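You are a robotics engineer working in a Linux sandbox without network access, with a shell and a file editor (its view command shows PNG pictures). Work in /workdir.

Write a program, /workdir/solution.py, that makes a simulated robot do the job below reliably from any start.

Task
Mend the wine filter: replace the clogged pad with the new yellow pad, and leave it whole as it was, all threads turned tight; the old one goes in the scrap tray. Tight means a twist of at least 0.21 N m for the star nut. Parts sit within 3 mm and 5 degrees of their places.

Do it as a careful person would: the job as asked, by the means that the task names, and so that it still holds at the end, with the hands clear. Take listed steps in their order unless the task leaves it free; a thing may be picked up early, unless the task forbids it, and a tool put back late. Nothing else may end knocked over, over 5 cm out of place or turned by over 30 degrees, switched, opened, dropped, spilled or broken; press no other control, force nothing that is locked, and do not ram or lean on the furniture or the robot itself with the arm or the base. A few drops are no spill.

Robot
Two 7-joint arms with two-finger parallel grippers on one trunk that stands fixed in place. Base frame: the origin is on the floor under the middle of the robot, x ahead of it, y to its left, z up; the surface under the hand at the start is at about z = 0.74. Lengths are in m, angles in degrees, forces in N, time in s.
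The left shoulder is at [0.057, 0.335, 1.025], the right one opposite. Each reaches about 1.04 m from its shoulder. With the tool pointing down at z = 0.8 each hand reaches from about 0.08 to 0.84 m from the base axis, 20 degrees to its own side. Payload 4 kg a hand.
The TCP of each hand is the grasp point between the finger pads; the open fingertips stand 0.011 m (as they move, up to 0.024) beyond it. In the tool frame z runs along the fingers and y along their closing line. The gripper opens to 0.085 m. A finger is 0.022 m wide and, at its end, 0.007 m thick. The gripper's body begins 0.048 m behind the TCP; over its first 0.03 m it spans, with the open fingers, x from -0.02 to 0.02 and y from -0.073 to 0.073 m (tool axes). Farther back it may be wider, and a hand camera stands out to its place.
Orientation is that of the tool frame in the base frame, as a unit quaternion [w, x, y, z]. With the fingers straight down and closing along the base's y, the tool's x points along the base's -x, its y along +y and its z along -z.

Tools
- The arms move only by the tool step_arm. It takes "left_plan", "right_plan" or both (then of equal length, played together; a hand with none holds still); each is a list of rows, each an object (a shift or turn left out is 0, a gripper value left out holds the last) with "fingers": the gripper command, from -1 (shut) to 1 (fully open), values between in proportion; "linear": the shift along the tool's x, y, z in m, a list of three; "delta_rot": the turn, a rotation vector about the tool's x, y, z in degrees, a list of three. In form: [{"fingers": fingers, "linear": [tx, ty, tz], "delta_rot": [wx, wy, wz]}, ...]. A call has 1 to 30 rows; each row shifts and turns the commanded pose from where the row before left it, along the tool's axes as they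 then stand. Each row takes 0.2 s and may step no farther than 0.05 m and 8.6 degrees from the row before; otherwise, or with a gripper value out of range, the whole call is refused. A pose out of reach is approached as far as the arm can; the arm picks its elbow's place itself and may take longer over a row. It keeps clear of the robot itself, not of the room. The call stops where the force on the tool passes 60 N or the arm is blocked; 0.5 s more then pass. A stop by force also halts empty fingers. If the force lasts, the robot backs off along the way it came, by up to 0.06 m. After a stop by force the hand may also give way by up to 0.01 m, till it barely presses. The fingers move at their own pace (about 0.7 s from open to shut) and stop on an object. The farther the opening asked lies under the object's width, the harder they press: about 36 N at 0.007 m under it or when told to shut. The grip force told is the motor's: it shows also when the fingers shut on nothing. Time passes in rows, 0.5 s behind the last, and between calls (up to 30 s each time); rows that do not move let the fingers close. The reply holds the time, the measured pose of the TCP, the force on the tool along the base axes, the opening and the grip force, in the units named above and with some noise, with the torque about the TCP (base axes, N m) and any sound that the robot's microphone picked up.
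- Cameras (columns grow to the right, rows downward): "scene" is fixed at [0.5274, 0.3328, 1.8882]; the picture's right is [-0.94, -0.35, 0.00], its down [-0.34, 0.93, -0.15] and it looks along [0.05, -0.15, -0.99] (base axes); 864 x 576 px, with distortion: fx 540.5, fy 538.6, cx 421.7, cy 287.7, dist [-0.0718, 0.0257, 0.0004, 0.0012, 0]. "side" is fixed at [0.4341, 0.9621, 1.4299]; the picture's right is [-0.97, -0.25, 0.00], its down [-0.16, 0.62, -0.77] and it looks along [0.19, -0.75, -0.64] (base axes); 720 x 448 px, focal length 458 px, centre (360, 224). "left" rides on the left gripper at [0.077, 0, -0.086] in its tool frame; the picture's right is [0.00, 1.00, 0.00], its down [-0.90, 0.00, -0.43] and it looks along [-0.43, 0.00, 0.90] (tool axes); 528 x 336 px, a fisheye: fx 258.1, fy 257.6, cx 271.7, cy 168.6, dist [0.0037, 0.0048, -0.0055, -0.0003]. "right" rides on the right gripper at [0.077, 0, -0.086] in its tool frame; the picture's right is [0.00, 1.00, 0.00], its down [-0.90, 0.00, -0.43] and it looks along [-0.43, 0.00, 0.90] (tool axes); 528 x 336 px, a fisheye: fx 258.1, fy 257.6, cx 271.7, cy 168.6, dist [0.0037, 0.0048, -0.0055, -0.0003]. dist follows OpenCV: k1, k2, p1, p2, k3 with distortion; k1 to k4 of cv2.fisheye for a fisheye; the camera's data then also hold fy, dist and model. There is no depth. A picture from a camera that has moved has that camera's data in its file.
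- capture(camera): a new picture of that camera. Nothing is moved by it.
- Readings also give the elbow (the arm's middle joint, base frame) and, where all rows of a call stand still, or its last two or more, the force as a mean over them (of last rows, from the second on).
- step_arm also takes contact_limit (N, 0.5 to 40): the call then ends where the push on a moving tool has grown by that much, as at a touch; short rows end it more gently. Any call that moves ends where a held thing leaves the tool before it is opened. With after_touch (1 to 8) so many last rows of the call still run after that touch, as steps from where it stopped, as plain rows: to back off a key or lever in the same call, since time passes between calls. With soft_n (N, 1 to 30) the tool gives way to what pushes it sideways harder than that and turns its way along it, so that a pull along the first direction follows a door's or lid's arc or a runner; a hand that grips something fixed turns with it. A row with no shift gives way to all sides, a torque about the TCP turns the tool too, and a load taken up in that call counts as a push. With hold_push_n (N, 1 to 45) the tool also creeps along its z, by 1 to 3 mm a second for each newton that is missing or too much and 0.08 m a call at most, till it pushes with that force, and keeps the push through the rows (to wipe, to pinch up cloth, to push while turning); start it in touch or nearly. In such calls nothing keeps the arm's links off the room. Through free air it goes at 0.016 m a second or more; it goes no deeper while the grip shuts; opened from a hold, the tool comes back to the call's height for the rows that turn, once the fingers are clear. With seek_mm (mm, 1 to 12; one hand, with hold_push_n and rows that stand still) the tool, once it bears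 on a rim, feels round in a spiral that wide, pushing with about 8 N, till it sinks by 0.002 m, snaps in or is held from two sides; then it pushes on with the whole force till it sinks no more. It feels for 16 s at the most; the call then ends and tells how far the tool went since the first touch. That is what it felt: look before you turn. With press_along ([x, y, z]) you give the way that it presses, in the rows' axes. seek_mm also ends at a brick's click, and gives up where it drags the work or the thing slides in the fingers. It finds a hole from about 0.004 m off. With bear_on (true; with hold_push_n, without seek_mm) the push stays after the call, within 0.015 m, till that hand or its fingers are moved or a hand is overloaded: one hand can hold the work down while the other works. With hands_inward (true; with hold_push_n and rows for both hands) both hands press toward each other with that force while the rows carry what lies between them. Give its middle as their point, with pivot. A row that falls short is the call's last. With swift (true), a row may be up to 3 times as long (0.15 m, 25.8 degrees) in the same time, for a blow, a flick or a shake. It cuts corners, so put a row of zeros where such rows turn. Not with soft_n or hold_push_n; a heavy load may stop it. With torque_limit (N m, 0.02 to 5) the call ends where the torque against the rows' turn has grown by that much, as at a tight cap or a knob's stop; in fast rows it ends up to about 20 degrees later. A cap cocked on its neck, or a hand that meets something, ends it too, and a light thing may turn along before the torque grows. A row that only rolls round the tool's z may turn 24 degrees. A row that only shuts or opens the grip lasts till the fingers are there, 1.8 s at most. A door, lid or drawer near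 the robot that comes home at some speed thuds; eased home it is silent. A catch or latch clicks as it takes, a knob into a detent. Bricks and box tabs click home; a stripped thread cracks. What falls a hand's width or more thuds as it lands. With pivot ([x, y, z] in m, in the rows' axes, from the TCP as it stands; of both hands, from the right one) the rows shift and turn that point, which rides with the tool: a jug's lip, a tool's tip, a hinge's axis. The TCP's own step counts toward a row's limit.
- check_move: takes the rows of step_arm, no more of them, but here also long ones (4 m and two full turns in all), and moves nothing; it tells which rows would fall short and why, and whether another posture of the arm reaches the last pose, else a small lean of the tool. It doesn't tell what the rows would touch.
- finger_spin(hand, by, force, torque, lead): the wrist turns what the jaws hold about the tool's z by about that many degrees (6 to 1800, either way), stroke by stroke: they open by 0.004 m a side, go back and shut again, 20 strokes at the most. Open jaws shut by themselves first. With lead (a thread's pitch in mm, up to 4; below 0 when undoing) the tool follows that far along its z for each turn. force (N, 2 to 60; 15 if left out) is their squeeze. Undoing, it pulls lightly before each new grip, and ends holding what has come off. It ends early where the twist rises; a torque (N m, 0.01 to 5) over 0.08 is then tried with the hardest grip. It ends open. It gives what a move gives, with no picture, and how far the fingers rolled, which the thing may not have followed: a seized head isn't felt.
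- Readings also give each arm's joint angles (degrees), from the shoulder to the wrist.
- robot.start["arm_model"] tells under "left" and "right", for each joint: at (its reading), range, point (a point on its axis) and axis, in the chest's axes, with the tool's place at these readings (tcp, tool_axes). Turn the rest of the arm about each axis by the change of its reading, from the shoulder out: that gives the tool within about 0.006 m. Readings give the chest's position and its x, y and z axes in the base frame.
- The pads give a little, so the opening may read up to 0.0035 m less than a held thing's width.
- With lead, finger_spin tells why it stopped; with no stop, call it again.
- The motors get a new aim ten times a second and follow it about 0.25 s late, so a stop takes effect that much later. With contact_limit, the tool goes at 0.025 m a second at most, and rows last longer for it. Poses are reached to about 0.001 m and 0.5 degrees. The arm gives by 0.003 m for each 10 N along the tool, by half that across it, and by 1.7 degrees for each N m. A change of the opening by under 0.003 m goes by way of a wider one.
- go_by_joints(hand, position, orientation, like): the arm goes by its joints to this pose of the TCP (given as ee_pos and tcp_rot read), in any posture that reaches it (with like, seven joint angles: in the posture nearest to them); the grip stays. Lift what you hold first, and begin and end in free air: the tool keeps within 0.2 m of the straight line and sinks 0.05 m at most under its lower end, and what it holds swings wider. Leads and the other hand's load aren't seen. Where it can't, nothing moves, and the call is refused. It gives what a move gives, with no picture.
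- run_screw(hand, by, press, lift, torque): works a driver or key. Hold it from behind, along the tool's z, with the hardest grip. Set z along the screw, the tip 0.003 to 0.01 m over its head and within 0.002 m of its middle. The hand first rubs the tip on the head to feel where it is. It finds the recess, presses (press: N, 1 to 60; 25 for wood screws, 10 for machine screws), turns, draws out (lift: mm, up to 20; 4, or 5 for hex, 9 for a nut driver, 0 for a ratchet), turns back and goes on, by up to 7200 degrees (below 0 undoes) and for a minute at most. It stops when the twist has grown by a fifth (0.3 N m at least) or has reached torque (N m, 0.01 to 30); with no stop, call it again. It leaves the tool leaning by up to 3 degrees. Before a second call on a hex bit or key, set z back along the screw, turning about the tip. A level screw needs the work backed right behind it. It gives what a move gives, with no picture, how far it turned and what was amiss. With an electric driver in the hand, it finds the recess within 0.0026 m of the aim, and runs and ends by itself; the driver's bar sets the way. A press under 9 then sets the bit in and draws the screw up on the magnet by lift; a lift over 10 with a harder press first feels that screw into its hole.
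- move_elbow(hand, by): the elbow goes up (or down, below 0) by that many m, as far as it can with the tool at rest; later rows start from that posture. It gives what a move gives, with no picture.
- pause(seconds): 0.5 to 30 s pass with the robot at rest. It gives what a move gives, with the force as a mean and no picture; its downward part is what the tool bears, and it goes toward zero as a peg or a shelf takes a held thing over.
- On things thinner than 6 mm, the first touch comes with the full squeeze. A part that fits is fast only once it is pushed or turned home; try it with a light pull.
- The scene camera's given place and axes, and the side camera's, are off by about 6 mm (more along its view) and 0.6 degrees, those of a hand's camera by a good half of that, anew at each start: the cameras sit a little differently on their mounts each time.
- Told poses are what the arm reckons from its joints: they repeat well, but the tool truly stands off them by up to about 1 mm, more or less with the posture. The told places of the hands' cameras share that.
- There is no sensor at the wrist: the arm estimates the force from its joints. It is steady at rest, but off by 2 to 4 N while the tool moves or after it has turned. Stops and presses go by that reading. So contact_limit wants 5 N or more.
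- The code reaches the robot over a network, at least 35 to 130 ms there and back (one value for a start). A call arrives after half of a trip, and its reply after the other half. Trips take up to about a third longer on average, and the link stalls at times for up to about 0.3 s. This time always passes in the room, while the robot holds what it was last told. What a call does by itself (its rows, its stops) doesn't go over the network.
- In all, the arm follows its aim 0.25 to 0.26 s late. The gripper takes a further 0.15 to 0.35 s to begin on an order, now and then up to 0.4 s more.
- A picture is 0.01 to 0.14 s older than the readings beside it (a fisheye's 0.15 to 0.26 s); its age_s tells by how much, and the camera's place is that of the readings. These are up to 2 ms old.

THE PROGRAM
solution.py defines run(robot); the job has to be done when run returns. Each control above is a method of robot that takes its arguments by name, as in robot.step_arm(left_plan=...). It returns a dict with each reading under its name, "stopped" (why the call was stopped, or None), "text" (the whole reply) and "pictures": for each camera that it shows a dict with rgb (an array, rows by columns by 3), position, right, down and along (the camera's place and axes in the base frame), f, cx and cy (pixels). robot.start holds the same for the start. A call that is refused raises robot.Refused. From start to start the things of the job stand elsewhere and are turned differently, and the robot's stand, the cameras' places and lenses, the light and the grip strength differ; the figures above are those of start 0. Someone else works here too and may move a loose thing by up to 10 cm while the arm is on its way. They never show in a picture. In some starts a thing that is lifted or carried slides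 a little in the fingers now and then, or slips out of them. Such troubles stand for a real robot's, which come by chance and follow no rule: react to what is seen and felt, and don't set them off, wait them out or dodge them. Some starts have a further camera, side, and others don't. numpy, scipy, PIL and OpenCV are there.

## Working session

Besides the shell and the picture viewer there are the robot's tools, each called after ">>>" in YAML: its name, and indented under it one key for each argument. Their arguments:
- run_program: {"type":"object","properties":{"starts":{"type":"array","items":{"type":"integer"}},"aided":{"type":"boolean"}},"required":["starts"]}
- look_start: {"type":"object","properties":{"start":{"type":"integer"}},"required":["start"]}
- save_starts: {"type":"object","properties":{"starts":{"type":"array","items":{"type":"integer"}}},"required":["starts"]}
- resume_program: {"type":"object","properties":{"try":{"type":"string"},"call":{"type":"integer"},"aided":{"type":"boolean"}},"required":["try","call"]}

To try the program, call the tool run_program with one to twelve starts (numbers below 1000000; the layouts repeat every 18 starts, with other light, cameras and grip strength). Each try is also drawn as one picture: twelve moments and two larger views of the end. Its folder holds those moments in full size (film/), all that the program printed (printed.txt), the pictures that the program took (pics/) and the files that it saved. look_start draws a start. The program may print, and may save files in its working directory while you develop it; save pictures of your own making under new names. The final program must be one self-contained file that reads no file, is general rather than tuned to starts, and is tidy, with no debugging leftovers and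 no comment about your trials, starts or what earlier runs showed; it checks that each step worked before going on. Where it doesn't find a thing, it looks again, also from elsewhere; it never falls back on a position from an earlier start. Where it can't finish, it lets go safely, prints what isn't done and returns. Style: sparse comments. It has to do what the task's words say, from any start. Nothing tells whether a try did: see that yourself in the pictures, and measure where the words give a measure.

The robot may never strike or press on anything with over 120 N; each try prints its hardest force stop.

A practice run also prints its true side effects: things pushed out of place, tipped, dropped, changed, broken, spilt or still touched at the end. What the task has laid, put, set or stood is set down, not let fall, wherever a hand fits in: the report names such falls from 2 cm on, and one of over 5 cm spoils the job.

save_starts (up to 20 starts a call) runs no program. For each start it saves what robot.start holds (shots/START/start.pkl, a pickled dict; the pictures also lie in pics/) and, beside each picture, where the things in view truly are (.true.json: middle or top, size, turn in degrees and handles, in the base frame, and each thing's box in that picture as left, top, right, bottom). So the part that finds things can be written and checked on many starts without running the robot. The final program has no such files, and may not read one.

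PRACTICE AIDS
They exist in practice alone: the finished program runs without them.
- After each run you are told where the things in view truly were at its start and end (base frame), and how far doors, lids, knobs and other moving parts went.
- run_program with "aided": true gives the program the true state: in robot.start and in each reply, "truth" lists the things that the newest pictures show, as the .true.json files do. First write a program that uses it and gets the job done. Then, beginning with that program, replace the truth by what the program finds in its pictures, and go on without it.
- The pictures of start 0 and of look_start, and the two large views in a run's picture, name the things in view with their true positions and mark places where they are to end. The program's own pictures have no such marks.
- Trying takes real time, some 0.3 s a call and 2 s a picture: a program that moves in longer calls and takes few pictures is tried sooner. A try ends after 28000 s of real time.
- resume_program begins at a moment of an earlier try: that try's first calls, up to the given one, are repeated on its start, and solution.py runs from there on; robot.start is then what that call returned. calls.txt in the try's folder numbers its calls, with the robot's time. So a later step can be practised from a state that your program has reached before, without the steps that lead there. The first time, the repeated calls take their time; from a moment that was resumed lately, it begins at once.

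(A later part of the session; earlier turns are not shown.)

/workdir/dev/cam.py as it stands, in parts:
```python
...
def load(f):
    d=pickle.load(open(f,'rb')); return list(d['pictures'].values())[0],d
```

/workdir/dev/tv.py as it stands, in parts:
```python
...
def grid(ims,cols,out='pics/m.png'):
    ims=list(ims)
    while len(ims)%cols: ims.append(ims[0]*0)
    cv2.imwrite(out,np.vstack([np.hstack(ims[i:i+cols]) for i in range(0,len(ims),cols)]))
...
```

```bash
cd /workdir && ls . dev runs && cat dev/vis.py
```

```text
.:
dev
pics
runs
shots
solution.py
start0
zoom.py

dev:
cam.py
lib0.py
mont.py
mount0.npy
mount11.npy
mount16.npy
mount5.npy
o1.py
o2.py
t1.py
t2.py
tv.py
vis.py

runs:
002_start16
003_start16
004_start0
004_start16
004_start2
005_start16
006_start0
006_start16
007_start16
008_start0
008_start11
008_start16
008_start5
"""Mend the wine filter: take it apart, scrap the clogged pad, rebuild it on the yellow pad.

The left hand does the work and finds every part with its own camera, by matching the part's
outline. Poses are 4x4 matrices in the base frame. A part's origin is the middle of its underside,
with x along its length and z up.
"""
import cv2
import numpy as np
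from scipy.spatial.transform import Rotation

TABLE = 0.74
STUD_X, STUD_TOP, PITCH = 0.07, 0.08, 0.00125
NUT_SEAT, NUT_HEIGHT = 0.068, 0.026
HAND_LENGTH = 0.3095
SHOULDER = np.array([0.057, 0.335, 1.025])
MAX_OPENING = 0.085


# ---------------------------------------------------------------- poses

def shift(x=0.0, y=0.0, z=0.0):
    pose = np.eye(4)
    pose[:3, 3] = x, y, z
    return pose


def turn(x=0.0, y=0.0, z=0.0):
    pose = np.eye(4)
    pose[:3, :3] = Rotation.from_rotvec([x, y, z], degrees=True).as_matrix()
    return pose


def flat(x, y, z, yaw):
    return shift(x, y, z) @ turn(z=yaw)


def nudge(step):
    return shift(*step[:3]) @ turn(*step[3:])


def between(a, b):
    """The shift (m) and turn (degrees) that lead from pose a to pose b, in a's axes."""
    rel = np.linalg.inv(a) @ b
    return np.r_[rel[:3, 3], Rotation.from_matrix(rel[:3, :3]).as_rotvec(degrees=True)]


def place(pose, points):
    return np.asarray(points, float) @ pose[:3, :3].T + pose[:3, 3]


def yaw_of(pose):
    return np.degrees(np.arctan2(pose[1, 0], pose[0, 0]))


def tilt_of(pose):
    return np.degrees(np.arccos(np.clip(pose[2, 2], -1, 1)))


def wrap(angle, period=360):
    return (angle + period / 2) % period - period / 2


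def nearest_twin(pose, like, period=180):
    """The same symmetric thing, described with the yaw nearest to that of `like`."""
    return pose @ turn(z=period * round(wrap(yaw_of(like) - yaw_of(pose)) / period))


# ---------------------------------------------------------------- shapes

def above(value, limit, width):
    return np.clip((value - limit) / width + 0.5, 0, 1)


# How well a pixel matches a material, from its redness, blueness and brightness against the table's.
def is_blue(r, b, light):
    return above(b - r, 0.45, 0.16) * above(-r, 0.1, 0.1)


def is_yellow(r, b, light):
    return above(-b, 0.12, 0.1) * above(-r, -0.12, 0.08) * above(light, -0.9, 0.3)


def is_red(r, b, light):
    return above(r, 0.36, 0.2) * above(r - 1.5 * b, 0.2, 0.2)


def is_wine(r, b, light):
    return above(r, 0.27, 0.16) * above(b, 0.17, 0.12)


def is_pale(r, b, light):
    return above(b - r, 0.13, 0.1) * above(r - b, -0.55, 0.12) * above(b, 0.04, 0.06) * above(light, -0.95, 0.3)


def is_black(r, b, light):
    return above(-light, 0.75, 0.3) * above(-r, -0.12, 0.1) * above(r - b, -0.58, 0.15) * above(b, 0.04, 0.1)


def is_brown(r, b, light):
    return above(-light, 0.4, 0.2) * above(r, 0.03, 0.06) * above(-r, -0.4, 0.1) * above(-b, -0.12, 0.1)


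def rectangle(a, b):
    return [(a, -b), (a, b), (-a, b), (-a, -b)]


def eared(reach, width, half=0.052):
    side = [(half, -half), (half, -width), (reach, -width), (reach, width), (half, width), (half, half)]
    return side + [(-x, -y) for x, y in side]


def star(radius=0.0153, lobe=0.0012):
    angles = np.radians(np.arange(0, 360, 7.5))
    return (radius + lobe * np.cos(6 * angles))[:, None] * np.c_[np.cos(angles), np.sin(angles)]


class Shape:
    """An upright prism of one material, with sample points and outward normals along its outline."""

    def __init__(self, name, outline, bottom, top, material, period=180, corner=0.003, spacing=0.004):
        self.name, self.bottom, self.top, self.material, self.period = name, bottom, top, material, period
        self.outline = np.array(outline)
        self.radius = np.linalg.norm(self.outline, axis=1).max()
        points, normals = [], []
        for a, b in zip(self.outline, np.roll(self.outline, -1, axis=0)):
            length = np.linalg.norm(b - a)
            along = (b - a) / length
            count = max(1, int((length - 2 * corner) / spacing))
            for i in range(count):
                points.append(a + along * (corner + (i + 0.5) * (length - 2 * corner) / count))
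                normals.append([along[1], -along[0], 0])
        self.points, self.normals = np.array(points), np.array(normals)

    def silhouette(self, eye):
        """The outline seen from `eye` (own axes): the lower edge where a wall shows, else the upper."""
        wall = np.sum((eye[:2] - self.points) * self.normals[:, :2], axis=1) > 0
        return np.c_[self.points, np.where(wall, self.bottom, self.top)], wall


BASE = Shape("filter base", rectangle(0.095, 0.07), 0, 0.0195, is_blue, corner=0.005)
TRAY = Shape("scrap tray", rectangle(0.135, 0.075), 0, 0.021, is_black, corner=0.018, spacing=0.007)
BOARD = Shape("pad board", rectangle(0.13, 0.145), 0, 0.01, is_brown, corner=0.006, spacing=0.008)
NUT = Shape("star nut", star(), 0.012, 0.025, is_black, period=60, corner=0)
HEAD = Shape("filter head", eared(0.092, 0.021), 0, 0.012, is_pale)
WHITE = Shape("white pad", eared(0.112, 0.014), 0, 0.004, is_pale)
PLATE = Shape("red plate", eared(0.092, 0.021), 0, 0.012, is_red)
CLOGGED = Shape("clogged pad", eared(0.112, 0.014), 0, 0.004, is_wine)
YELLOW = Shape("yellow pad", eared(0.112, 0.014), 0, 0.004, is_yellow)


# ---------------------------------------------------------------- vision

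def camera_pose(picture):
    pose = shift(*picture["position"])
    axes = np.column_stack([picture["right"], picture["down"], picture["along"]])
    pose[:3, :3] = Rotation.from_matrix(axes).as_matrix()
    return pose


def fingertip(opening):
    """How far the fingertips stand beyond the TCP."""
    return 0.024 - 0.013 * (opening / MAX_OPENING) ** 3


def tints(rgb):
    logs = np.log(np.asarray(rgb, np.float32) + 4)
    return logs[..., 0] - logs[..., 1], logs[..., 2] - logs[..., 1], logs[..., 1]


def sample(image, pixels):
    pixels = np.asarray(pixels, np.float32)
    grid = pixels.reshape(len(pixels), -1, 2)
    values = cv2.remap(image, grid[..., 0], grid[..., 1], cv2.INTER_LINEAR)
    return values.reshape(pixels.shape[:-1] + image.shape[2:])


class View:
    """One picture of the hand camera."""

    def __init__(self, picture, on_tool, mount, opening, table_tint=None):
        self.lens = picture["f"], picture["fy"], picture["cx"], picture["cy"], picture["dist"]
        self.told = camera_pose(picture)
        self.tool = self.told @ np.linalg.inv(on_tool)
        self.remount(mount)
        self.rgb = np.asarray(picture["rgb"], np.float32)
        self.clear = self.unhidden(opening)
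        smooth = cv2.GaussianBlur(self.rgb, (0, 0), 0.9)
        red, blue, light = tints(smooth)
        exposed = (self.clear > 0) & (smooth.max(axis=2) < 250)
        if table_tint is None:
            wood = exposed & (light > np.percentile(light[exposed], 50))
            table_tint = np.median(red[wood]), np.median(blue[wood])
        self.table_tint = table_tint
        red, blue = red - table_tint[0], blue - table_tint[1]
        # A red channel that has run into its limit hides how red the pixel is.
        red = np.where(smooth[..., 0] > 250, np.maximum(red, -0.5 * blue.clip(0, 0.2)), red)
        wood = (self.clear > 0) & (np.abs(red) < 0.05) & (np.abs(blue) < 0.07)
        self.colour = red, blue, light - np.percentile(light[wood] if wood.sum() > 500 else light, 55)
        self.matches = {}

    def remount(self, mount):
        self.pose = self.told @ nudge(mount)

    def project(self, points):
        fx, fy, cx, cy, k = self.lens
        x, y, z = np.moveaxis((points - self.pose[:3, 3]) @ self.pose[:3, :3], -1, 0)
        radius = np.hypot(x, y) + 1e-12
        angle = np.minimum(np.arctan2(radius, z), 1.45)
        a2 = angle * angle
        scale = angle * (1 + a2 * (k[0] + a2 * (k[1] + a2 * (k[2] + a2 * k[3])))) / radius
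        return np.stack([fx * x * scale + cx, fy * y * scale + cy], axis=-1)

    def unhidden(self, opening):
        """1 where the picture shows the room, 0 on the gripper and outside the lens circle."""
        fx, _, cx, cy, _ = self.lens
        mask = np.zeros(self.rgb.shape[:2], np.uint8)
        cv2.circle(mask, (int(cx), int(cy)), int(1.0 * fx), 1, -1)
        mask[:2], mask[-2:], mask[:, :2], mask[:, -2:] = 0, 0, 0, 0
        inner, tip = opening / 2, fingertip(opening)
        for side in (1, -1):
            pad = [(x, y, z) for x in (-0.012, 0.012) for y in (inner - 0.0005, inner + 0.009)
                   for z in (tip + 0.0005, tip - 0.04)]
            knuckle = [(x, y, tip - 0.036) for x in (-0.015, 0.015) for y in (inner, inner + 0.034)]
            root = [(x, y, -0.07) for x in (-0.02, 0.02) for y in (0.012, 0.075)]
            back = [(0.012, inner + 0.011, tip - 0.004)] + pad[1::2] + [(0.014, inner + 0.016, tip - 0.04)]
            palm = [(x, y, z) for x in (-0.02, 0.02) for y in (0, 0.04) for z in (-0.046, -0.08)]
            for body in (pad, knuckle + root, back, palm):
                pixels = self.project(place(self.tool, np.array(body) * [1, side, 1]))
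                cv2.fillConvexPoly(mask, cv2.convexHull(pixels.round().astype(np.int32)), 0)
        return mask.astype(np.float32)

    def match(self, material):
        if material not in self.matches:
            self.matches[material] = material(*self.colour).astype(np.float32) * self.clear
        return self.matches[material]

    def sees(self, points):
        return sample(self.clear, self.project(points)) > 0.99


def search(shape, view, level, span, yaws=None, count=3):
    """The likeliest poses of a shape that lies flat on the x-y plane of the pose `level`."""
    cell = 0.001 if shape is NUT else 0.002
    margin = int((shape.radius + 0.012) / cell)
    size = int(span / cell) + margin
    axis = np.arange(-size, size + 1) * cell
    x, y = np.meshgrid(axis, axis)
    pixels = view.project(place(level, np.stack([x, y, np.full_like(x, shape.top)], axis=-1)))
    evidence = 2 * sample(view.match(shape.material), pixels) - sample(view.clear, pixels)
    band = np.ones((9, 9), np.uint8)
    best = np.full((len(axis) - 2 * margin,) * 2, -1.0)
    best_yaw = np.zeros_like(best)
    for yaw in np.arange(0, shape.period, 4.0) if yaws is None else yaws:
        body = np.zeros((2 * margin + 1,) * 2, np.uint8)
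        corners = (shape.outline @ turn(z=yaw)[:2, :2].T / cell + margin) * 16
        cv2.fillPoly(body, [corners.round().astype(np.int32)], 1, shift=4)
        inside, outside = body - cv2.erode(body, band), cv2.dilate(body, band) - body
        template = (inside / inside.sum() - outside / outside.sum()).astype(np.float32)
        score = cv2.matchTemplate(evidence, template, cv2.TM_CCORR) / 2
        best_yaw[score > best] = yaw
        best = np.maximum(best, score)
    poses = []
    while len(poses) < count and best.max() > 0.15:
        row, column = np.unravel_index(best.argmax(), best.shape)
        poses.append(level @ flat(axis[column + margin], axis[row + margin], 0, best_yaw[row, column]))
        cv2.circle(best, (int(column), int(row)), int(0.4 * shape.radius / cell), -1.0, -1)
    return poses


class Edges:
    """Where a view shows the outline of a shape, within `reach` pixels of where `pose` puts it."""

    def __init__(self, shape, view, pose, reach):
        self.view = view
        points, wall = shape.silhouette(place(np.linalg.inv(pose), view.pose[:3, 3]))
        pixels = view.project(place(pose, points))
        along = view.project(place(pose, points + 0.0005 * np.cross([0, 0, 1], shape.normals))) - pixels
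        along /= np.linalg.norm(along, axis=1, keepdims=True)
        normal = np.c_[-along[:, 1], along[:, 0]]
        steps = np.arange(-reach - 3, reach + 3.01, 0.5)
        grid = (pixels[:, None, None] + steps[None, :, None, None] * normal[:, None, None]
                + np.arange(-2, 3)[None, None, :, None] * (0.5 if shape is NUT else 1) * along[:, None, None])
        profile = sample(view.rgb, grid).mean(axis=2)
        match = sample(view.match(shape.material), grid).mean(axis=2)
        seen = sample(view.clear, grid).min(axis=2)[:, np.abs(steps) <= 3].min(axis=1) > 0.99
        slope = np.linalg.norm(profile[:, 7:-5] - profile[:, 5:-7], axis=2)
        contrast = slope / (np.linalg.norm(profile[:, 6:-6], axis=2) + 60)
        inner, outer = match[:, :-12], match[:, 12:]
        steps = steps[6:-6]
        peak = np.zeros_like(slope, bool)
        peak[:, 1:-1] = (slope[:, 1:-1] >= slope[:, :-2]) & (slope[:, 1:-1] > slope[:, 2:])
        merit = peak * contrast / (contrast + 0.04) * inner * (1 - 0.6 * outer)
        index = (merit * (1 - 0.5 * np.abs(steps) / reach)).argmax(axis=1).clip(1, len(steps) - 2)
        rows = np.arange(len(points))
        a, b, c = slope[rows, index - 1], slope[rows, index], slope[rows, index + 1]
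        offset = steps[index] + 0.25 * (a - c) / np.minimum(a - 2 * b + c, -1e-6)
        found = seen & (merit[rows, index] > 0.14)
        self.seen, self.found = seen, found
        self.points, self.normal = points[found], normal[found]
        self.pixels = (pixels + offset[:, None] * normal)[found]
        self.weight = np.where(wall, 0.5, 1.0)[found]

    def misses(self, pose):
        return np.sum((self.view.project(place(pose, self.points)) - self.pixels) * self.normal, axis=1)


def descend(misses, weight, start, centre, spread, scale):
    """A few steps of robust least squares, with a Gaussian prior on the parameters."""
    values = start.copy()
    jacobian = None
    for _ in range(4):
        now = misses(values)
        if jacobian is None:
            jacobian = np.column_stack([(misses(values + 1e-3 * step) - now) / 1e-3 for step in np.diag(spread)])
        w = weight / (1 + (now / scale) ** 2) ** 2 / 0.5 ** 2
        lhs = jacobian.T @ (jacobian * w[:, None]) + np.eye(len(values))
        values = values - spread * np.linalg.solve(lhs, jacobian.T @ (w * now) + (values - centre) / spread)
    return values


LYING = np.array([0.02, 0.02, 1e-6, 1e-4, 1e-4, 10])
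LOOSE = np.array([0.02, 0.02, 0.01, 10, 10, 10])


class Fit:
    """A shape's pose, refined on its edges. `share` is the part of the visible outline that agrees."""

    def __init__(self, shape, view, guess, spread=LYING, reaches=(8, 5, 3, 2)):
        spread = np.r_[spread, 0.1]
        values = np.zeros(7)
        for reach in reaches:
            edges = Edges(shape, view, guess @ nudge(values[:6]), reach)
            values = descend(lambda v: edges.misses(guess @ nudge(v[:6])) + v[6], edges.weight,
                             values, np.zeros(7), spread, 0.5 * reach)
        self.pose = guess @ nudge(values[:6])
        agree = np.abs(edges.misses(self.pose) + values[6]) < 1.0
        self.count = int(agree.sum())
        self.share = self.count / max(1, edges.seen.sum())
        self.visible = edges.seen.mean()
        self.edges = edges


def calibrate(views, poses):
    """The hand camera's error of mounting, from views of the filter base taken all round it."""
    spread = np.r_[[0.004] * 3, [0.35] * 3, 0.01, 0.01, 3, 0.3]
    values = np.zeros(10)

    def base(v):
        return poses[0] @ flat(v[6], v[7], 0, v[8])

    def misses(v):
        for view in views:
            view.remount(v[:6])
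        return np.concatenate([e.misses(base(v)) for e in edges]) + v[9]

    edges = [Edges(BASE, view, pose, 3) for view, pose in zip(views, poses)]
    for scale in (10, 3, 1.5, 1):
        values = descend(misses, np.concatenate([e.weight for e in edges]) / 4, values, np.zeros(10), spread, scale)
        left = np.median(np.abs(misses(values)))
        edges = [Edges(BASE, view, base(values), 3) for view in views]
    return values[:6], base(values), left
```

```bash
cd /workdir && cat dev/lib0.py && cat dev/tv.py && cat dev/t2.py && nproc && free -g
```

```text
import numpy as np, pickle, time
from scipy.spatial.transform import Rotation as Rot
np.set_printoptions(precision=4,suppress=True,linewidth=200)
def quat(q): return Rot.from_quat([q[1],q[2],q[3],q[0]]).as_matrix()
def Rz(a): return Rot.from_euler('z',a,degrees=True).as_matrix()
def Ry(a): return Rot.from_euler('y',a,degrees=True).as_matrix()
DOWN=np.diag([-1.,1,-1])
T0=time.time()
class A:
    def __init__(s,robot,side,sh):
        s.r=robot;s.side=side;s.sh=sh
        if side+'_ee_pos' not in sh['last']: sh['last']=robot.pause(seconds=0.5)
        s.sync()
    def sync(s): s.cp,s.cR=s.p,s.R
    @property
    def p(s): return np.array(s.sh['last'][s.side+'_ee_pos'])
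    @property
    def R(s): return quat(s.sh['last'][s.side+'_tcp_rot'])
    def g(s,k): return s.sh['last'][s.side+'_'+k]
    def note(s,r,tag=''):
        s.sh['last']=r
        if 'truth' in r and r['truth']: s.sh['truth']=r['truth']
        ex=[l for l in r['text'].split('\n') if not l.startswith(('left_','right_','time','chest','left joints allow','right joints allow'))]
        print(tag,'t%.1f/%d'%(r['time'],time.time()-T0),s.p,'e',np.round((s.p-s.cp)*1e3,1),np.round(Rot.from_matrix(s.R@s.cR.T).as_rotvec(degrees=True),1),'j7',s.g('joint angles')[6],'F',s.g('force'),'T',s.g('wrist_torque'),'w',s.g('grip_width'),s.g('finger_force'),r['stopped'] or '', ex or '')
        return r
    def rows(s,p,R,step=0.04,rot=8,fingers=None):
        p0,R0=s.cp,s.cR
        p=np.array(p,float)
        if R is None:R=R0
        w=Rot.from_matrix(R0.T@R).as_rotvec(degrees=True)
        n=max(1,int(np.ceil(max(np.linalg.norm(p-p0)/step,np.linalg.norm(w)/rot))))
        rows=[];Rc=R0
        for i in range(n):
            row={'linear':list(Rc.T@(p-p0)/n),'delta_rot':list(w/n)}
            if fingers is not None: row['fingers']=fingers
            rows.append(row);Rc=Rc@Rot.from_rotvec(w/n,degrees=True).as_matrix()
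        return rows
    def play(s,rows,tag='',**k):
        for i in range(0,len(rows),30):
            for row in rows[i:i+30]:
                s.cp=s.cp+s.cR@np.array(row.get('linear',[0,0,0.])); s.cR=s.cR@Rot.from_rotvec(row.get('delta_rot',[0,0,0.]),degrees=True).as_matrix()
            r=s.note(s.r.step_arm(**{s.side+'_plan':rows[i:i+30]},**k),tag)
            if r['stopped'] or 'out of reach' in r['text'] or 'hold_push_n' in k or 'soft_n' in k: s.sync();break
        return r
    def go(s,p,R=None,step=0.04,rot=8,fingers=None,**k):
        return s.play(s.rows(p,R,step,rot,fingers),'go',**k)
    def roll(s,a,dz=0,step=24,**k):
        n=int(np.ceil(abs(a)/step))
        return s.play([{'delta_rot':[0,0,a/n],'linear':[0,0,dz/n]}]*n,'roll%d'%a,**k)
    def grip(s,w):
        f=-1 if w<=0 else min(1,2*w/0.085-1)
        return s.play([{'fingers':f}],'grip%.3f'%w)
    def cap(s,name,cam=None):
        r=s.r.capture(camera=cam or s.side)
        if 'truth' in r and r['truth']: s.sh['truth']=r['truth']
        r=dict(r); r['before']={k:v for k,v in s.sh['last'].items() if k!='pictures'}
        pickle.dump(r,open(name+'.pkl','wb'))
        return r
def things(sh,name):
    return [x for x in sh['truth'] if x['name']==name]
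def tr(sh,*names):
    print('   TRUTH',[(x['name'],x['centre'],x['yaw'],x['tilt']) for x in sh['truth'] if x['name'] in names])
import sys,pickle,json,time; sys.path.insert(0,'dev')
from vis import *
np.set_printoptions(precision=2,suppress=True,linewidth=200)
def tool_of(d):
    q=d['left_tcp_rot'];T=shift(*d['left_ee_pos']);T[:3,:3]=Rotation.from_quat([*q[1:],q[0]]).as_matrix();return T
def start(s):
    d=pickle.load(open(f'shots/{s}/start.pkl','rb')); p=d['pictures']['left']
    on=np.linalg.inv(tool_of(d))@camera_pose(p)
    return View(p,on,np.zeros(6),0.085),on
def ld(f,on,mount,tint):
    d=pickle.load(open(f,'rb')); v=View(d['pictures']['left'],on,mount,d['before']['left_grip_width'],tint); v.d=d; return v
def draw(v,fits,k=1.2,tag=''):
    im=v.rgb[:,:,::-1].astype(np.uint8).copy()
    cs,_=cv2.findContours(v.clear.astype(np.uint8),cv2.RETR_LIST,cv2.CHAIN_APPROX_NONE); cv2.drawContours(im,cs,-1,(255,128,0),1)
    im=cv2.resize(im,None,fx=k,fy=k,interpolation=cv2.INTER_CUBIC)
    for sh,f in fits:
        pts,_=sh.silhouette(place(np.linalg.inv(f.pose),v.pose[:3,3])); px=v.project(place(f.pose,pts))
        ok=np.zeros(len(px),bool); ok[np.where(f.edges.found)[0][np.abs(f.edges.misses(f.pose))<1]]=1
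        for p,o,s in zip(px,ok,f.edges.seen):
            cv2.circle(im,tuple((((p+.5)*k-.5)*16).astype(int)),20,(0,200,0) if o else (255,0,255) if s else (128,128,128),-1,cv2.LINE_AA,4)
    cv2.putText(im,tag,(5,16),0,0.5,(255,0,0),2)
    return im
def grid(ims,cols,out='pics/m.png'):
    ims=list(ims)
    while len(ims)%cols: ims.append(ims[0]*0)
    cv2.imwrite(out,np.vstack([np.hstack(ims[i:i+cols]) for i in range(0,len(ims),cols)]))
def ps(T): return '(%.1f %.1f %.1f | yaw %.2f rx %.2f ry %.2f)'%(*(T[:3,3]*1e3),yaw_of(T),np.degrees(np.arcsin(T[2,1])),-np.degrees(np.arcsin(T[2,0])))
def fs(f): return ps(f.pose)+' n%d sh%.2f vis%.2f'%(f.count,f.share,f.visible)
from tv import *
from scipy.optimize import least_squares
for s in (16,0,11,5):
    v0,on=start(s); R=f'runs/008_start{s}/'
    V=[ld(R+f'v{j}.pkl',on,np.zeros(6),v0.table_tint) for j in range(7)]
    c=[t for t in V[0].d['truth'] if t['name']=='filter head'][0]
    g=flat(*c['centre'][:2],TABLE,c['yaw'])
    E=[]
    for v in V:
        f=Fit(BASE,v,g,LOOSE*[1,1,.5,.03,.03,1]); h=Fit(HEAD,v,f.pose@shift(z=0.062),LOOSE*[.1,.1,.5,.01,.01,.02])
        E.append((f,h))
    def res(x,show=False):
        out=[]
        B=g@flat(x[6]*1e-3,x[7]*1e-3,0,x[8])
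        for v,(f,h) in zip(V,E):
            v.remount(np.r_[x[:3]*1e-3,x[3:6]])
            e=f.edges; P=e.points.copy(); top=P[:,2]>0.01; P[:,2]=x[9]*1e-3
            P[:,0]+=np.sign(P[:,0])*(np.abs(P[:,0])>0.094)*x[10]*1e-3; P[:,1]+=np.sign(P[:,1])*(np.abs(P[:,1])>0.069)*x[10]*1e-3
            r1=(np.sum((v.project(place(B,P))-e.pixels)*e.normal,1)+x[11])[top]
            e=h.edges; P=e.points.copy(); top=P[:,2]>0.01; P[:,2]=0.068
            r2=(np.sum((v.project(place(B,P))-e.pixels)*e.normal,1)+x[12])[top]
            out+=[r1,r2]
        if show: print('   rms',[round(1.48*np.median(np.abs(o)),2) for o in out])
        return np.r_[np.concatenate(out),x[11]*3,x[12]*3]
    x=least_squares(res,np.r_[np.zeros(9),16,0,0,0],loss='cauchy',f_scale=1).x
    print(s,'mount',x[:6],'pose',x[6:9],'top,grow',x[9:11],'bias',x[11:]); res(x,1)
    m=np.r_[x[:3]*1e-3,x[3:6]]; np.save(f'dev/mount{s}.npy',m)
    B=g@flat(x[6]*1e-3,x[7]*1e-3,0,x[8])
    sh=Shape('b',rectangle(0.095+x[10]*1e-3,0.07+x[10]*1e-3),0,x[9]*1e-3,is_blue,corner=0.005)
    for j in range(7):
        o=[]
        for k in ('uvw' if j<3 else 'v'):
            v=ld(R+f'{k}{j}.pkl',on,m,v0.table_tint); f=Fit(sh,v,B); d=f.pose[:2,3]-B[:2,3]; o.append('%s %5.2f %5.2f %5.2f'%(k,*(d*1e3),between(B,f.pose)[5]))
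        print('   ',j,' | '.join(o))
2
               total        used        free      shared  buff/cache   available
Mem:               3           0           3           0           0           3
Swap:              0           0           0
```

```bash
cd /workdir && ls runs/007_start16 runs/006_start16 runs/008_start16 && cat dev/mont.py && cat runs/007_start16/printed.txt | cut -c1-220 | head -120
```

```text
runs/006_start16:
calls.txt
film
film.png
n0_0.pkl
n0_1.pkl
n0_2.pkl
n0_3.pkl
n1_0.pkl
n1_1.pkl
n1_2.pkl
n1_3.pkl
pics
printed.txt
solution.py
v0.pkl
v1.pkl
v2.pkl
v3.pkl
w0.pkl

runs/007_start16:
c0.pkl
c1.pkl
c2.pkl
c3.pkl
c3s.pkl
c4.pkl
c5.pkl
c6.pkl
calls.txt
f0.pkl
f1.pkl
f2.pkl
film
film.png
h0.pkl
h1.pkl
h2.pkl
h3.pkl
pics
printed.txt
r0.pkl
r1.pkl
r2.pkl
r3.pkl
r3s.pkl
r4.pkl
r5.pkl
r6.pkl
solution.py
w0.pkl
w1.pkl
w2.pkl
w3.pkl
w3s.pkl
w4.pkl
w5.pkl
w6.pkl

runs/008_start16:
calls.txt
film
film.png
pics
printed.txt
s0.pkl
solution.py
u0.pkl
u1.pkl
u2.pkl
v0.pkl
v1.pkl
v2.pkl
v3.pkl
v4.pkl
v5.pkl
v6.pkl
w0.pkl
w1.pkl
w2.pkl
import sys,pickle,cv2,numpy as np
def mont(files,out,cols=3,sc=1.2):
    ims=[]
    for f in files:
        if f.endswith('.pkl'):
            d=pickle.load(open(f,'rb')); im=list(d['pictures'].values())[0]['rgb'][:,:,::-1].copy()
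        else: im=cv2.imread(f)
        im=cv2.resize(im,(int(528*sc),int(336*sc)),interpolation=cv2.INTER_CUBIC)
        cv2.putText(im,f.split('/')[-1].rsplit('.',1)[0],(5,18),0,0.55,(0,255,0),1)
        ims.append(im)
    while len(ims)%cols: ims.append(ims[0]*0)
    cv2.imwrite(out,np.vstack([np.hstack(ims[i:i+cols]) for i in range(0,len(ims),cols)]))
if __name__=='__main__':
    mont(sys.argv[4:],sys.argv[1],int(sys.argv[2]),float(sys.argv[3]))
go t269.6/575 [0.6103 0.1858 0.9   ] e [ 0.3 -0.7  0. ] [ 0.3 -0.1  0.1] j7 137.3 F [0.6, 0.7, 0.0] T [-0.05, 0.02, 0.07] w 0.0555 0.1  
go t270.8/576 [0.6104 0.1863 0.8418] e [ 0.4 -0.2 -0.2] [ 0.3 -0.1  0.2] j7 134.5 F [0.4, 0.1, -1.1] T [0.1, 0.09, 0.05] w 0.0555 0.2  
grip0.000 t272.3/581 [0.6103 0.1858 0.8423] e [ 0.3 -0.7  0.3] [ 0.2 -0.1 -0.4] j7 134.9 F [0.1, -0.7, 0.2] T [-0.12, 0.09, -0.12] w 0.03 34.5  
still t273.4/584 [0.6103 0.186  0.8423] e [ 0.3 -0.5  0.3] [ 0.2 -0.1 -0.2] j7 134.9 F [-0.1, -1.3, 0.5] T [-0.07, 0.1, -0.13] w 0.03 35.5  
go t275.2/588 [0.6102 0.1855 0.9006] e [ 0.2 -1.   0.6] [ 0.4 -0.3 -0.2] j7 137.6 F [1.0, 0.1, -5.2] T [0.1, 0.24, 0.03] w 0.03 35.0  
still t276.4/589 [0.6101 0.1856 0.9   ] e [ 0.1 -0.9 -0. ] [ 0.5 -0.1 -0.2] j7 137.6 F [0.8, 0.3, -4.8] T [0.08, 0.12, 0.02] w 0.03 34.9  
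   TRUTH [('filter base', [0.597, 0.187, 0.78], -96.0, 0), ('red filter plate', [0.61, 0.186, 0.786], -96.0, 0), ('white pad', [0.61, 0.186, 0.794], -96.0, 0), ('filter head', [0.61, 0.186, 0.89], -96.0, 0), ('clogged pa
go t278.5/593 [0.3601 0.2007 0.9007] e [0.1 0.7 0.7] [ 0.3 -0.2 -0.1] j7 106.3 F [0.8, 1.2, -4.2] T [-0.2, 0.14, 0.02] w 0.03 35.3  
go t279.6/595 [0.3603 0.2003 0.7942] e [0.3 0.3 0.2] [ 0.3 -0.2 -0.2] j7 92.1 F [0.2, -0.5, -4.9] T [-0.01, 0.03, 0.02] w 0.03 34.9  
go t281.2/598 [0.3608 0.2013 0.7865] e [0.8 1.3 6.5] [ 0.3 -0.2 -0.2] j7 91.0 F [0.2, 1.0, -1.7] T [0.02, 0.09, 0.04] w 0.03 35.0 stopped in row 5 (left hand): the force on the tool changed by as much as was asked; the c
   TRUTH [('filter base', [0.597, 0.187, 0.78], -96.0, 0), ('red filter plate', [0.61, 0.186, 0.786], -96.0, 0), ('white pad', [0.61, 0.186, 0.794], -96.0, 0), ('filter head', [0.36, 0.201, 0.777], -90.0, 0), ('clogged p
grip0.060 t282.6/602 [0.3609 0.2011 0.7864] e [ 0.1 -0.2 -0.1] [0. 0. 0.] j7 91.0 F [-0.1, 0.6, 1.7] T [0.02, 0.02, 0.0] w 0.0603 0.1  
go t284.0/603 [0.3604 0.2006 0.9262] e [-0.4 -0.7 -0.3] [-0.  -0.1 -0. ] j7 109.1 F [-0.4, 0.5, 0.6] T [-0.01, -0.09, 0.03] w 0.0603 0.0  
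go t286.2/607 [0.6097 0.1867 0.8985] e [-0.3  0.2 -1.5] [-0.2  0.5  0.1] j7 137.7 F [-0.5, 1.2, 0.5] T [0.07, 0.01, 0.02] w 0.0603 0.0  
go t289.3/612 [0.621  0.2852 0.8989] e [ 0.1  0.3 -1.1] [0.  0.2 0.3] j7 64.1 F [-0.1, -2.7, 4.0] T [0.83, -0.28, 0.01] w 0.0451 0.1  
go t290.9/616 [0.6205 0.284  0.8117] e [-0.4 -0.9 -1.3] [0.  0.2 0.1] j7 60.9 F [0.2, -2.2, 6.0] T [0.69, -0.29, 0.16] w 0.0451 0.0  
grip0.000 t292.8/622 [0.6202 0.2847 0.8156] e [-0.7 -0.2  2.6] [ 0.1 -0.1 -0. ] j7 61.1 F [-0.1, -2.7, 5.8] T [0.75, -0.1, 0.03] w 0.0281 35.0 stopped in row 1 (left hand): the held thing left the tool; the commanded pos
still t293.9/625 [0.6203 0.2847 0.8156] e [0.1 0.  0. ] [0. 0. 0.] j7 61.1 F [-0.1, -2.6, 5.5] T [0.73, -0.14, 0.0] w 0.0281 34.6  
go t297.0/634 [0.622  0.2847 0.8729] e [ 1.1 -0.2 -0.1] [-0.  -0.   0.2] j7 63.9 F [-0.8, -2.2, 4.1] T [0.58, -0.34, 0.18] w 0.0281 34.8  
still t298.2/637 [0.622  0.2847 0.8729] e [ 1.1 -0.2 -0.1] [0. 0. 0.] j7 63.9 F [-1.0, -1.6, 4.5] T [0.58, -0.39, 0.19] w 0.0281 34.7  
   TRUTH [('filter base', [0.597, 0.187, 0.78], -96.0, 0), ('red filter plate', [0.609, 0.186, 0.786], -97.0, 0), ('white pad', [0.612, 0.185, 0.851], -96.0, 0), ('filter head', [0.36, 0.201, 0.776], -90.0, 0), ('clogged
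go t301.7/647 [0.7145 0.5807 0.873 ] e [ 0.7 -0.2 -0. ] [ 0.2  0.  -0. ] j7 98.5 F [-0.3, -2.0, 6.2] T [0.63, -0.46, 0.08] w 0.0281 34.5  
   TRUTH [('filter base', [0.597, 0.187, 0.78], -96.0, 0), ('red filter plate', [0.609, 0.186, 0.786], -97.0, 0), ('white pad', [0.72, 0.481, 0.851], -87.0, 0), ('filter head', [0.36, 0.201, 0.776], -90.0, 0), ('clogged 
go t303.2/651 [0.7141 0.5808 0.7901] e [ 0.3 -0.1 -0.9] [-0.3  0.2 -0. ] j7 95.3 F [-1.3, -1.9, 6.0] T [0.56, -0.36, 0.0] w 0.0281 35.3  
go t304.9/655 [0.714  0.5809 0.7845] e [0.2 0.  7.5] [-0.5 -0.  -0.1] j7 95.2 F [0.1, -0.1, 0.7] T [-0.15, 0.01, 0.04] w 0.0281 34.4 stopped in row 5 (left hand): the force on the tool changed by as much as was asked; th
   TRUTH [('filter base', [0.597, 0.187, 0.78], -96.0, 0), ('red filter plate', [0.609, 0.186, 0.786], -97.0, 0), ('white pad', [0.72, 0.481, 0.765], -87.0, 1), ('filter head', [0.36, 0.201, 0.776], -90.0, 0), ('clogged 
grip0.045 t306.2/658 [0.714  0.5808 0.7842] e [ 0.  -0.1 -0.3] [0.5 0.  0. ] j7 94.8 F [0.8, 0.1, -0.5] T [-0.07, -0.07, 0.11] w 0.0448 0.0  
go t307.4/660 [0.7142 0.5797 0.9003] e [ 0.2 -1.2  0.3] [ 0.4 -0.1  0. ] j7 100.4 F [1.5, -0.1, -0.9] T [-0.02, 0.23, 0.08] w 0.0448 0.0  
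   TRUTH [('filter base', [0.597, 0.187, 0.78], -96.0, 0), ('red filter plate', [0.609, 0.186, 0.786], -97.0, 0), ('white pad', [0.72, 0.481, 0.764], -87.0, 0), ('filter head', [0.36, 0.201, 0.776], -90.0, 0), ('clogged 
go t309.9/665 [0.6202 0.2686 0.8974] e [ 1.  -1.4 -2.6] [ 0.6 -0.   0.1] j7 63.2 F [1.6, 0.4, -1.0] T [-0.03, 0.16, 0.23] w 0.0599 0.1  
go t311.6/668 [0.6205 0.2693 0.8028] e [ 1.3 -0.7 -2.2] [ 0.3 -0.   0.2] j7 59.3 F [0.9, 0.4, -1.2] T [-0.27, 0.06, -0.03] w 0.0599 0.1  
grip0.000 t313.5/674 [0.62   0.2691 0.8023] e [ 0.8 -0.9 -2.7] [0.4 0.1 0.1] j7 59.3 F [0.8, -0.2, -1.9] T [0.03, 0.09, -0.01] w 0.0422 33.7  
still t314.7/678 [0.62   0.2691 0.8023] e [ 0.8 -0.9 -2.7] [0.4 0.1 0.1] j7 59.3 F [0.6, -0.1, -1.9] T [0.01, 0.05, -0.02] w 0.0422 34.2  
go t317.8/687 [0.6206 0.269  0.8634] e [ 1.4 -1.  -1.6] [ 0.5 -0.   0.1] j7 62.0 F [0.9, 0.1, -2.9] T [0.21, -0.03, -0.07] w 0.0422 33.8  
still t318.9/690 [0.6203 0.2689 0.8625] e [ 1.1 -1.1 -2.5] [0.6 0.  0.1] j7 62.0 F [0.4, -0.3, -2.5] T [0.18, -0.1, -0.01] w 0.0422 33.9  
   TRUTH [('filter base', [0.597, 0.187, 0.78], -96.0, 0), ('red filter plate', [0.611, 0.186, 0.846], -97.0, 0), ('white pad', [0.72, 0.481, 0.764], -87.0, 0), ('filter head', [0.36, 0.201, 0.776], -90.0, 0), ('clogged 
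go t322.7/700 [0.3595 0.5316 0.8653] e [-0.5 -2.4  0.3] [0.4 0.2 0.3] j7 83.2 F [0.5, 0.8, -1.9] T [-0.07, 0.05, 0.12] w 0.0422 34.2  
   TRUTH [('filter base', [0.597, 0.187, 0.78], -96.0, 0), ('red filter plate', [0.36, 0.448, 0.849], -90.0, 0), ('white pad', [0.72, 0.481, 0.764], -87.0, 0), ('filter head', [0.36, 0.201, 0.776], -90.0, 0), ('clogged p
go t323.9/705 [0.36   0.5316 0.773 ] e [-0.  -2.4 -0. ] [0.5 0.2 0.2] j7 70.3 F [2.0, -0.9, -0.2] T [0.23, 0.24, 0.09] w 0.0422 33.5  
go t325.8/709 [0.3596 0.5321 0.7628] e [-0.4 -1.9  3.8] [0.4 0.1 0.2] j7 69.0 F [-1.5, 0.3, -1.7] T [-0.05, -0.3, 0.02] w 0.0422 34.4 stopped in row 5 (left hand): the force on the tool changed by as much as was asked; t
   TRUTH [('filter base', [0.597, 0.187, 0.78], -96.0, 0), ('red filter plate', [0.36, 0.448, 0.746], -90.0, 0), ('white pad', [0.72, 0.481, 0.764], -87.0, 0), ('filter head', [0.36, 0.201, 0.776], -90.0, 0), ('clogged p
grip0.060 t327.1/713 [0.3596 0.5321 0.7628] e [0. 0. 0.] [0. 0. 0.] j7 69.0 F [-0.9, 0.3, -1.9] T [-0.12, -0.19, 0.11] w 0.0603 0.0  
go t328.4/715 [0.3602 0.5321 0.9002] e [0.6 0.  0.2] [-0.1 -0.1 -0. ] j7 87.6 F [-0.5, 1.1, -1.6] T [-0.17, -0.19, -0.02] w 0.0603 0.1  
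   TRUTH [('filter base', [0.597, 0.187, 0.78], -96.0, 0), ('red filter plate', [0.36, 0.448, 0.746], -90.0, 0), ('white pad', [0.72, 0.481, 0.764], -87.0, 0), ('filter head', [0.36, 0.201, 0.776], -90.0, 0), ('clogged p
go t330.9/720 [0.6217 0.285  0.8991] e [ 0.8  0.1 -0.9] [0.  0.2 0.1] j7 65.1 F [0.2, 0.6, -0.9] T [-0.17, 0.07, -0.07] w 0.0455 0.1  
go t332.8/725 [0.6221 0.2852 0.7961] e [ 1.2  0.3 -0.9] [0.  0.2 0.1] j7 60.8 F [-0.2, -0.1, -0.9] T [-0.01, 0.17, 0.01] w 0.0455 0.0  
grip0.000 t334.7/729 [0.6219 0.2854 0.796 ] e [ 1.   0.5 -1. ] [0.  0.2 0.1] j7 60.8 F [-0.5, -0.1, -1.1] T [-0.07, 0.15, -0.12] w 0.0281 35.0  
still t335.9/732 [0.6218 0.2854 0.796 ] e [ 0.9  0.5 -1. ] [0.  0.2 0.1] j7 60.8 F [-0.6, -0.2, -1.2] T [-0.03, 0.15, -0.12] w 0.0281 35.1  
go t339.0/739 [0.6216 0.2851 0.8567] e [ 0.7  0.2 -0.3] [0.  0.2 0.1] j7 63.5 F [-0.8, 0.3, -2.1] T [0.12, -0.15, -0.09] w 0.0281 35.0  
still t340.1/741 [0.6217 0.2852 0.8565] e [ 0.8  0.3 -0.5] [0.1 0.1 0.1] j7 63.5 F [-0.8, -0.1, -1.9] T [0.12, -0.22, -0.15] w 0.0281 35.0  
   TRUTH [('filter base', [0.597, 0.187, 0.78], -96.0, 0), ('red filter plate', [0.36, 0.448, 0.746], -90.0, 0), ('white pad', [0.72, 0.481, 0.764], -87.0, 0), ('filter head', [0.36, 0.201, 0.776], -90.0, 0), ('clogged p
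go t343.8/750 [ 0.5894 -0.0595  0.8565] e [ 1.5  0.7 -0.5] [-0.2  0.1 -0.2] j7 16.1 F [-1.8, 0.4, -0.7] T [-0.16, -0.34, 0.11] w 0.0281 34.8  
   TRUTH [('filter base', [0.597, 0.187, 0.78], -96.0, 0), ('red filter plate', [0.36, 0.448, 0.746], -90.0, 0), ('white pad', [0.72, 0.481, 0.764], -87.0, 0), ('filter head', [0.36, 0.201, 0.776], -90.0, 0), ('clogged p
go t345.1/755 [ 0.5894 -0.0594  0.7723] e [ 1.5  0.8 -0.7] [-0.   0.2 -0.1] j7 14.4 F [-0.7, -0.3, -1.0] T [0.15, -0.12, -0.17] w 0.0281 34.8  
go t346.6/758 [ 0.5891 -0.0596  0.7673] e [1.2 0.6 8.3] [-0.1  0.2 -0.1] j7 14.3 F [-0.5, 1.1, -0.7] T [-0.23, -0.08, 0.15] w 0.0281 34.5 stopped in row 5 (left hand): the force on the tool changed by as much as was aske
   TRUTH [('filter base', [0.597, 0.187, 0.78], -96.0, 0), ('red filter plate', [0.36, 0.448, 0.746], -90.0, 0), ('white pad', [0.72, 0.481, 0.764], -87.0, 0), ('filter head', [0.36, 0.201, 0.776], -90.0, 0), ('clogged p
grip0.045 t347.9/761 [ 0.5891 -0.0596  0.7672] e [ 0.   0.  -0.1] [0. 0. 0.] j7 14.4 F [-0.1, 1.1, -0.1] T [-0.22, -0.04, 0.15] w 0.0448 0.1  
go t349.3/763 [ 0.5883 -0.0603  0.9   ] e [-0.8 -0.7 -0. ] [-0.1 -0.1 -0.2] j7 18.2 F [-0.6, 0.9, -0.6] T [-0.27, -0.12, 0.19] w 0.0448 0.0  
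   TRUTH [('filter base', [0.597, 0.187, 0.78], -96.0, 0), ('red filter plate', [0.36, 0.448, 0.746], -90.0, 0), ('white pad', [0.72, 0.481, 0.764], -87.0, 0), ('filter head', [0.36, 0.201, 0.776], -90.0, 0), ('clogged p
go t353.1/770 [0.6096 0.1865 0.9002] e [-0.4 -0.   0.2] [-0.  -0.3 -0.2] j7 139.1 F [-0.5, 3.6, -4.8] T [-0.76, 0.38, -0.09] w 0.0448 0.0  
go t356.1/774 [0.6206 0.2845 0.8713] e [-0.3 -0.4  1.3] [ 0.3 -0.   0.5] j7 64.9 F [0.4, -0.6, 0.1] T [-0.06, 0.06, 0.1] w 0.0448 0.0  
```

```bash
cd /workdir && cat > dev/t3.py <<'E'
from tv import *
R='runs/007_start16/'
import glob,os
ims=[]
for n in 'h0 h1 h2 h3 f0 f1 w0 w1 w2 w3 w4 w5'.split():
    d=pickle.load(open(R+n+'.pkl','rb')); im=d['pictures']['left']['rgb'][:,:,::-1].copy(); cv2.putText(im,n,(5,20),0,0.7,(255,0,0),2); ims.append(im)
grid(ims,3)
E
python3 dev/t3.py
```

```text
(no output)
```

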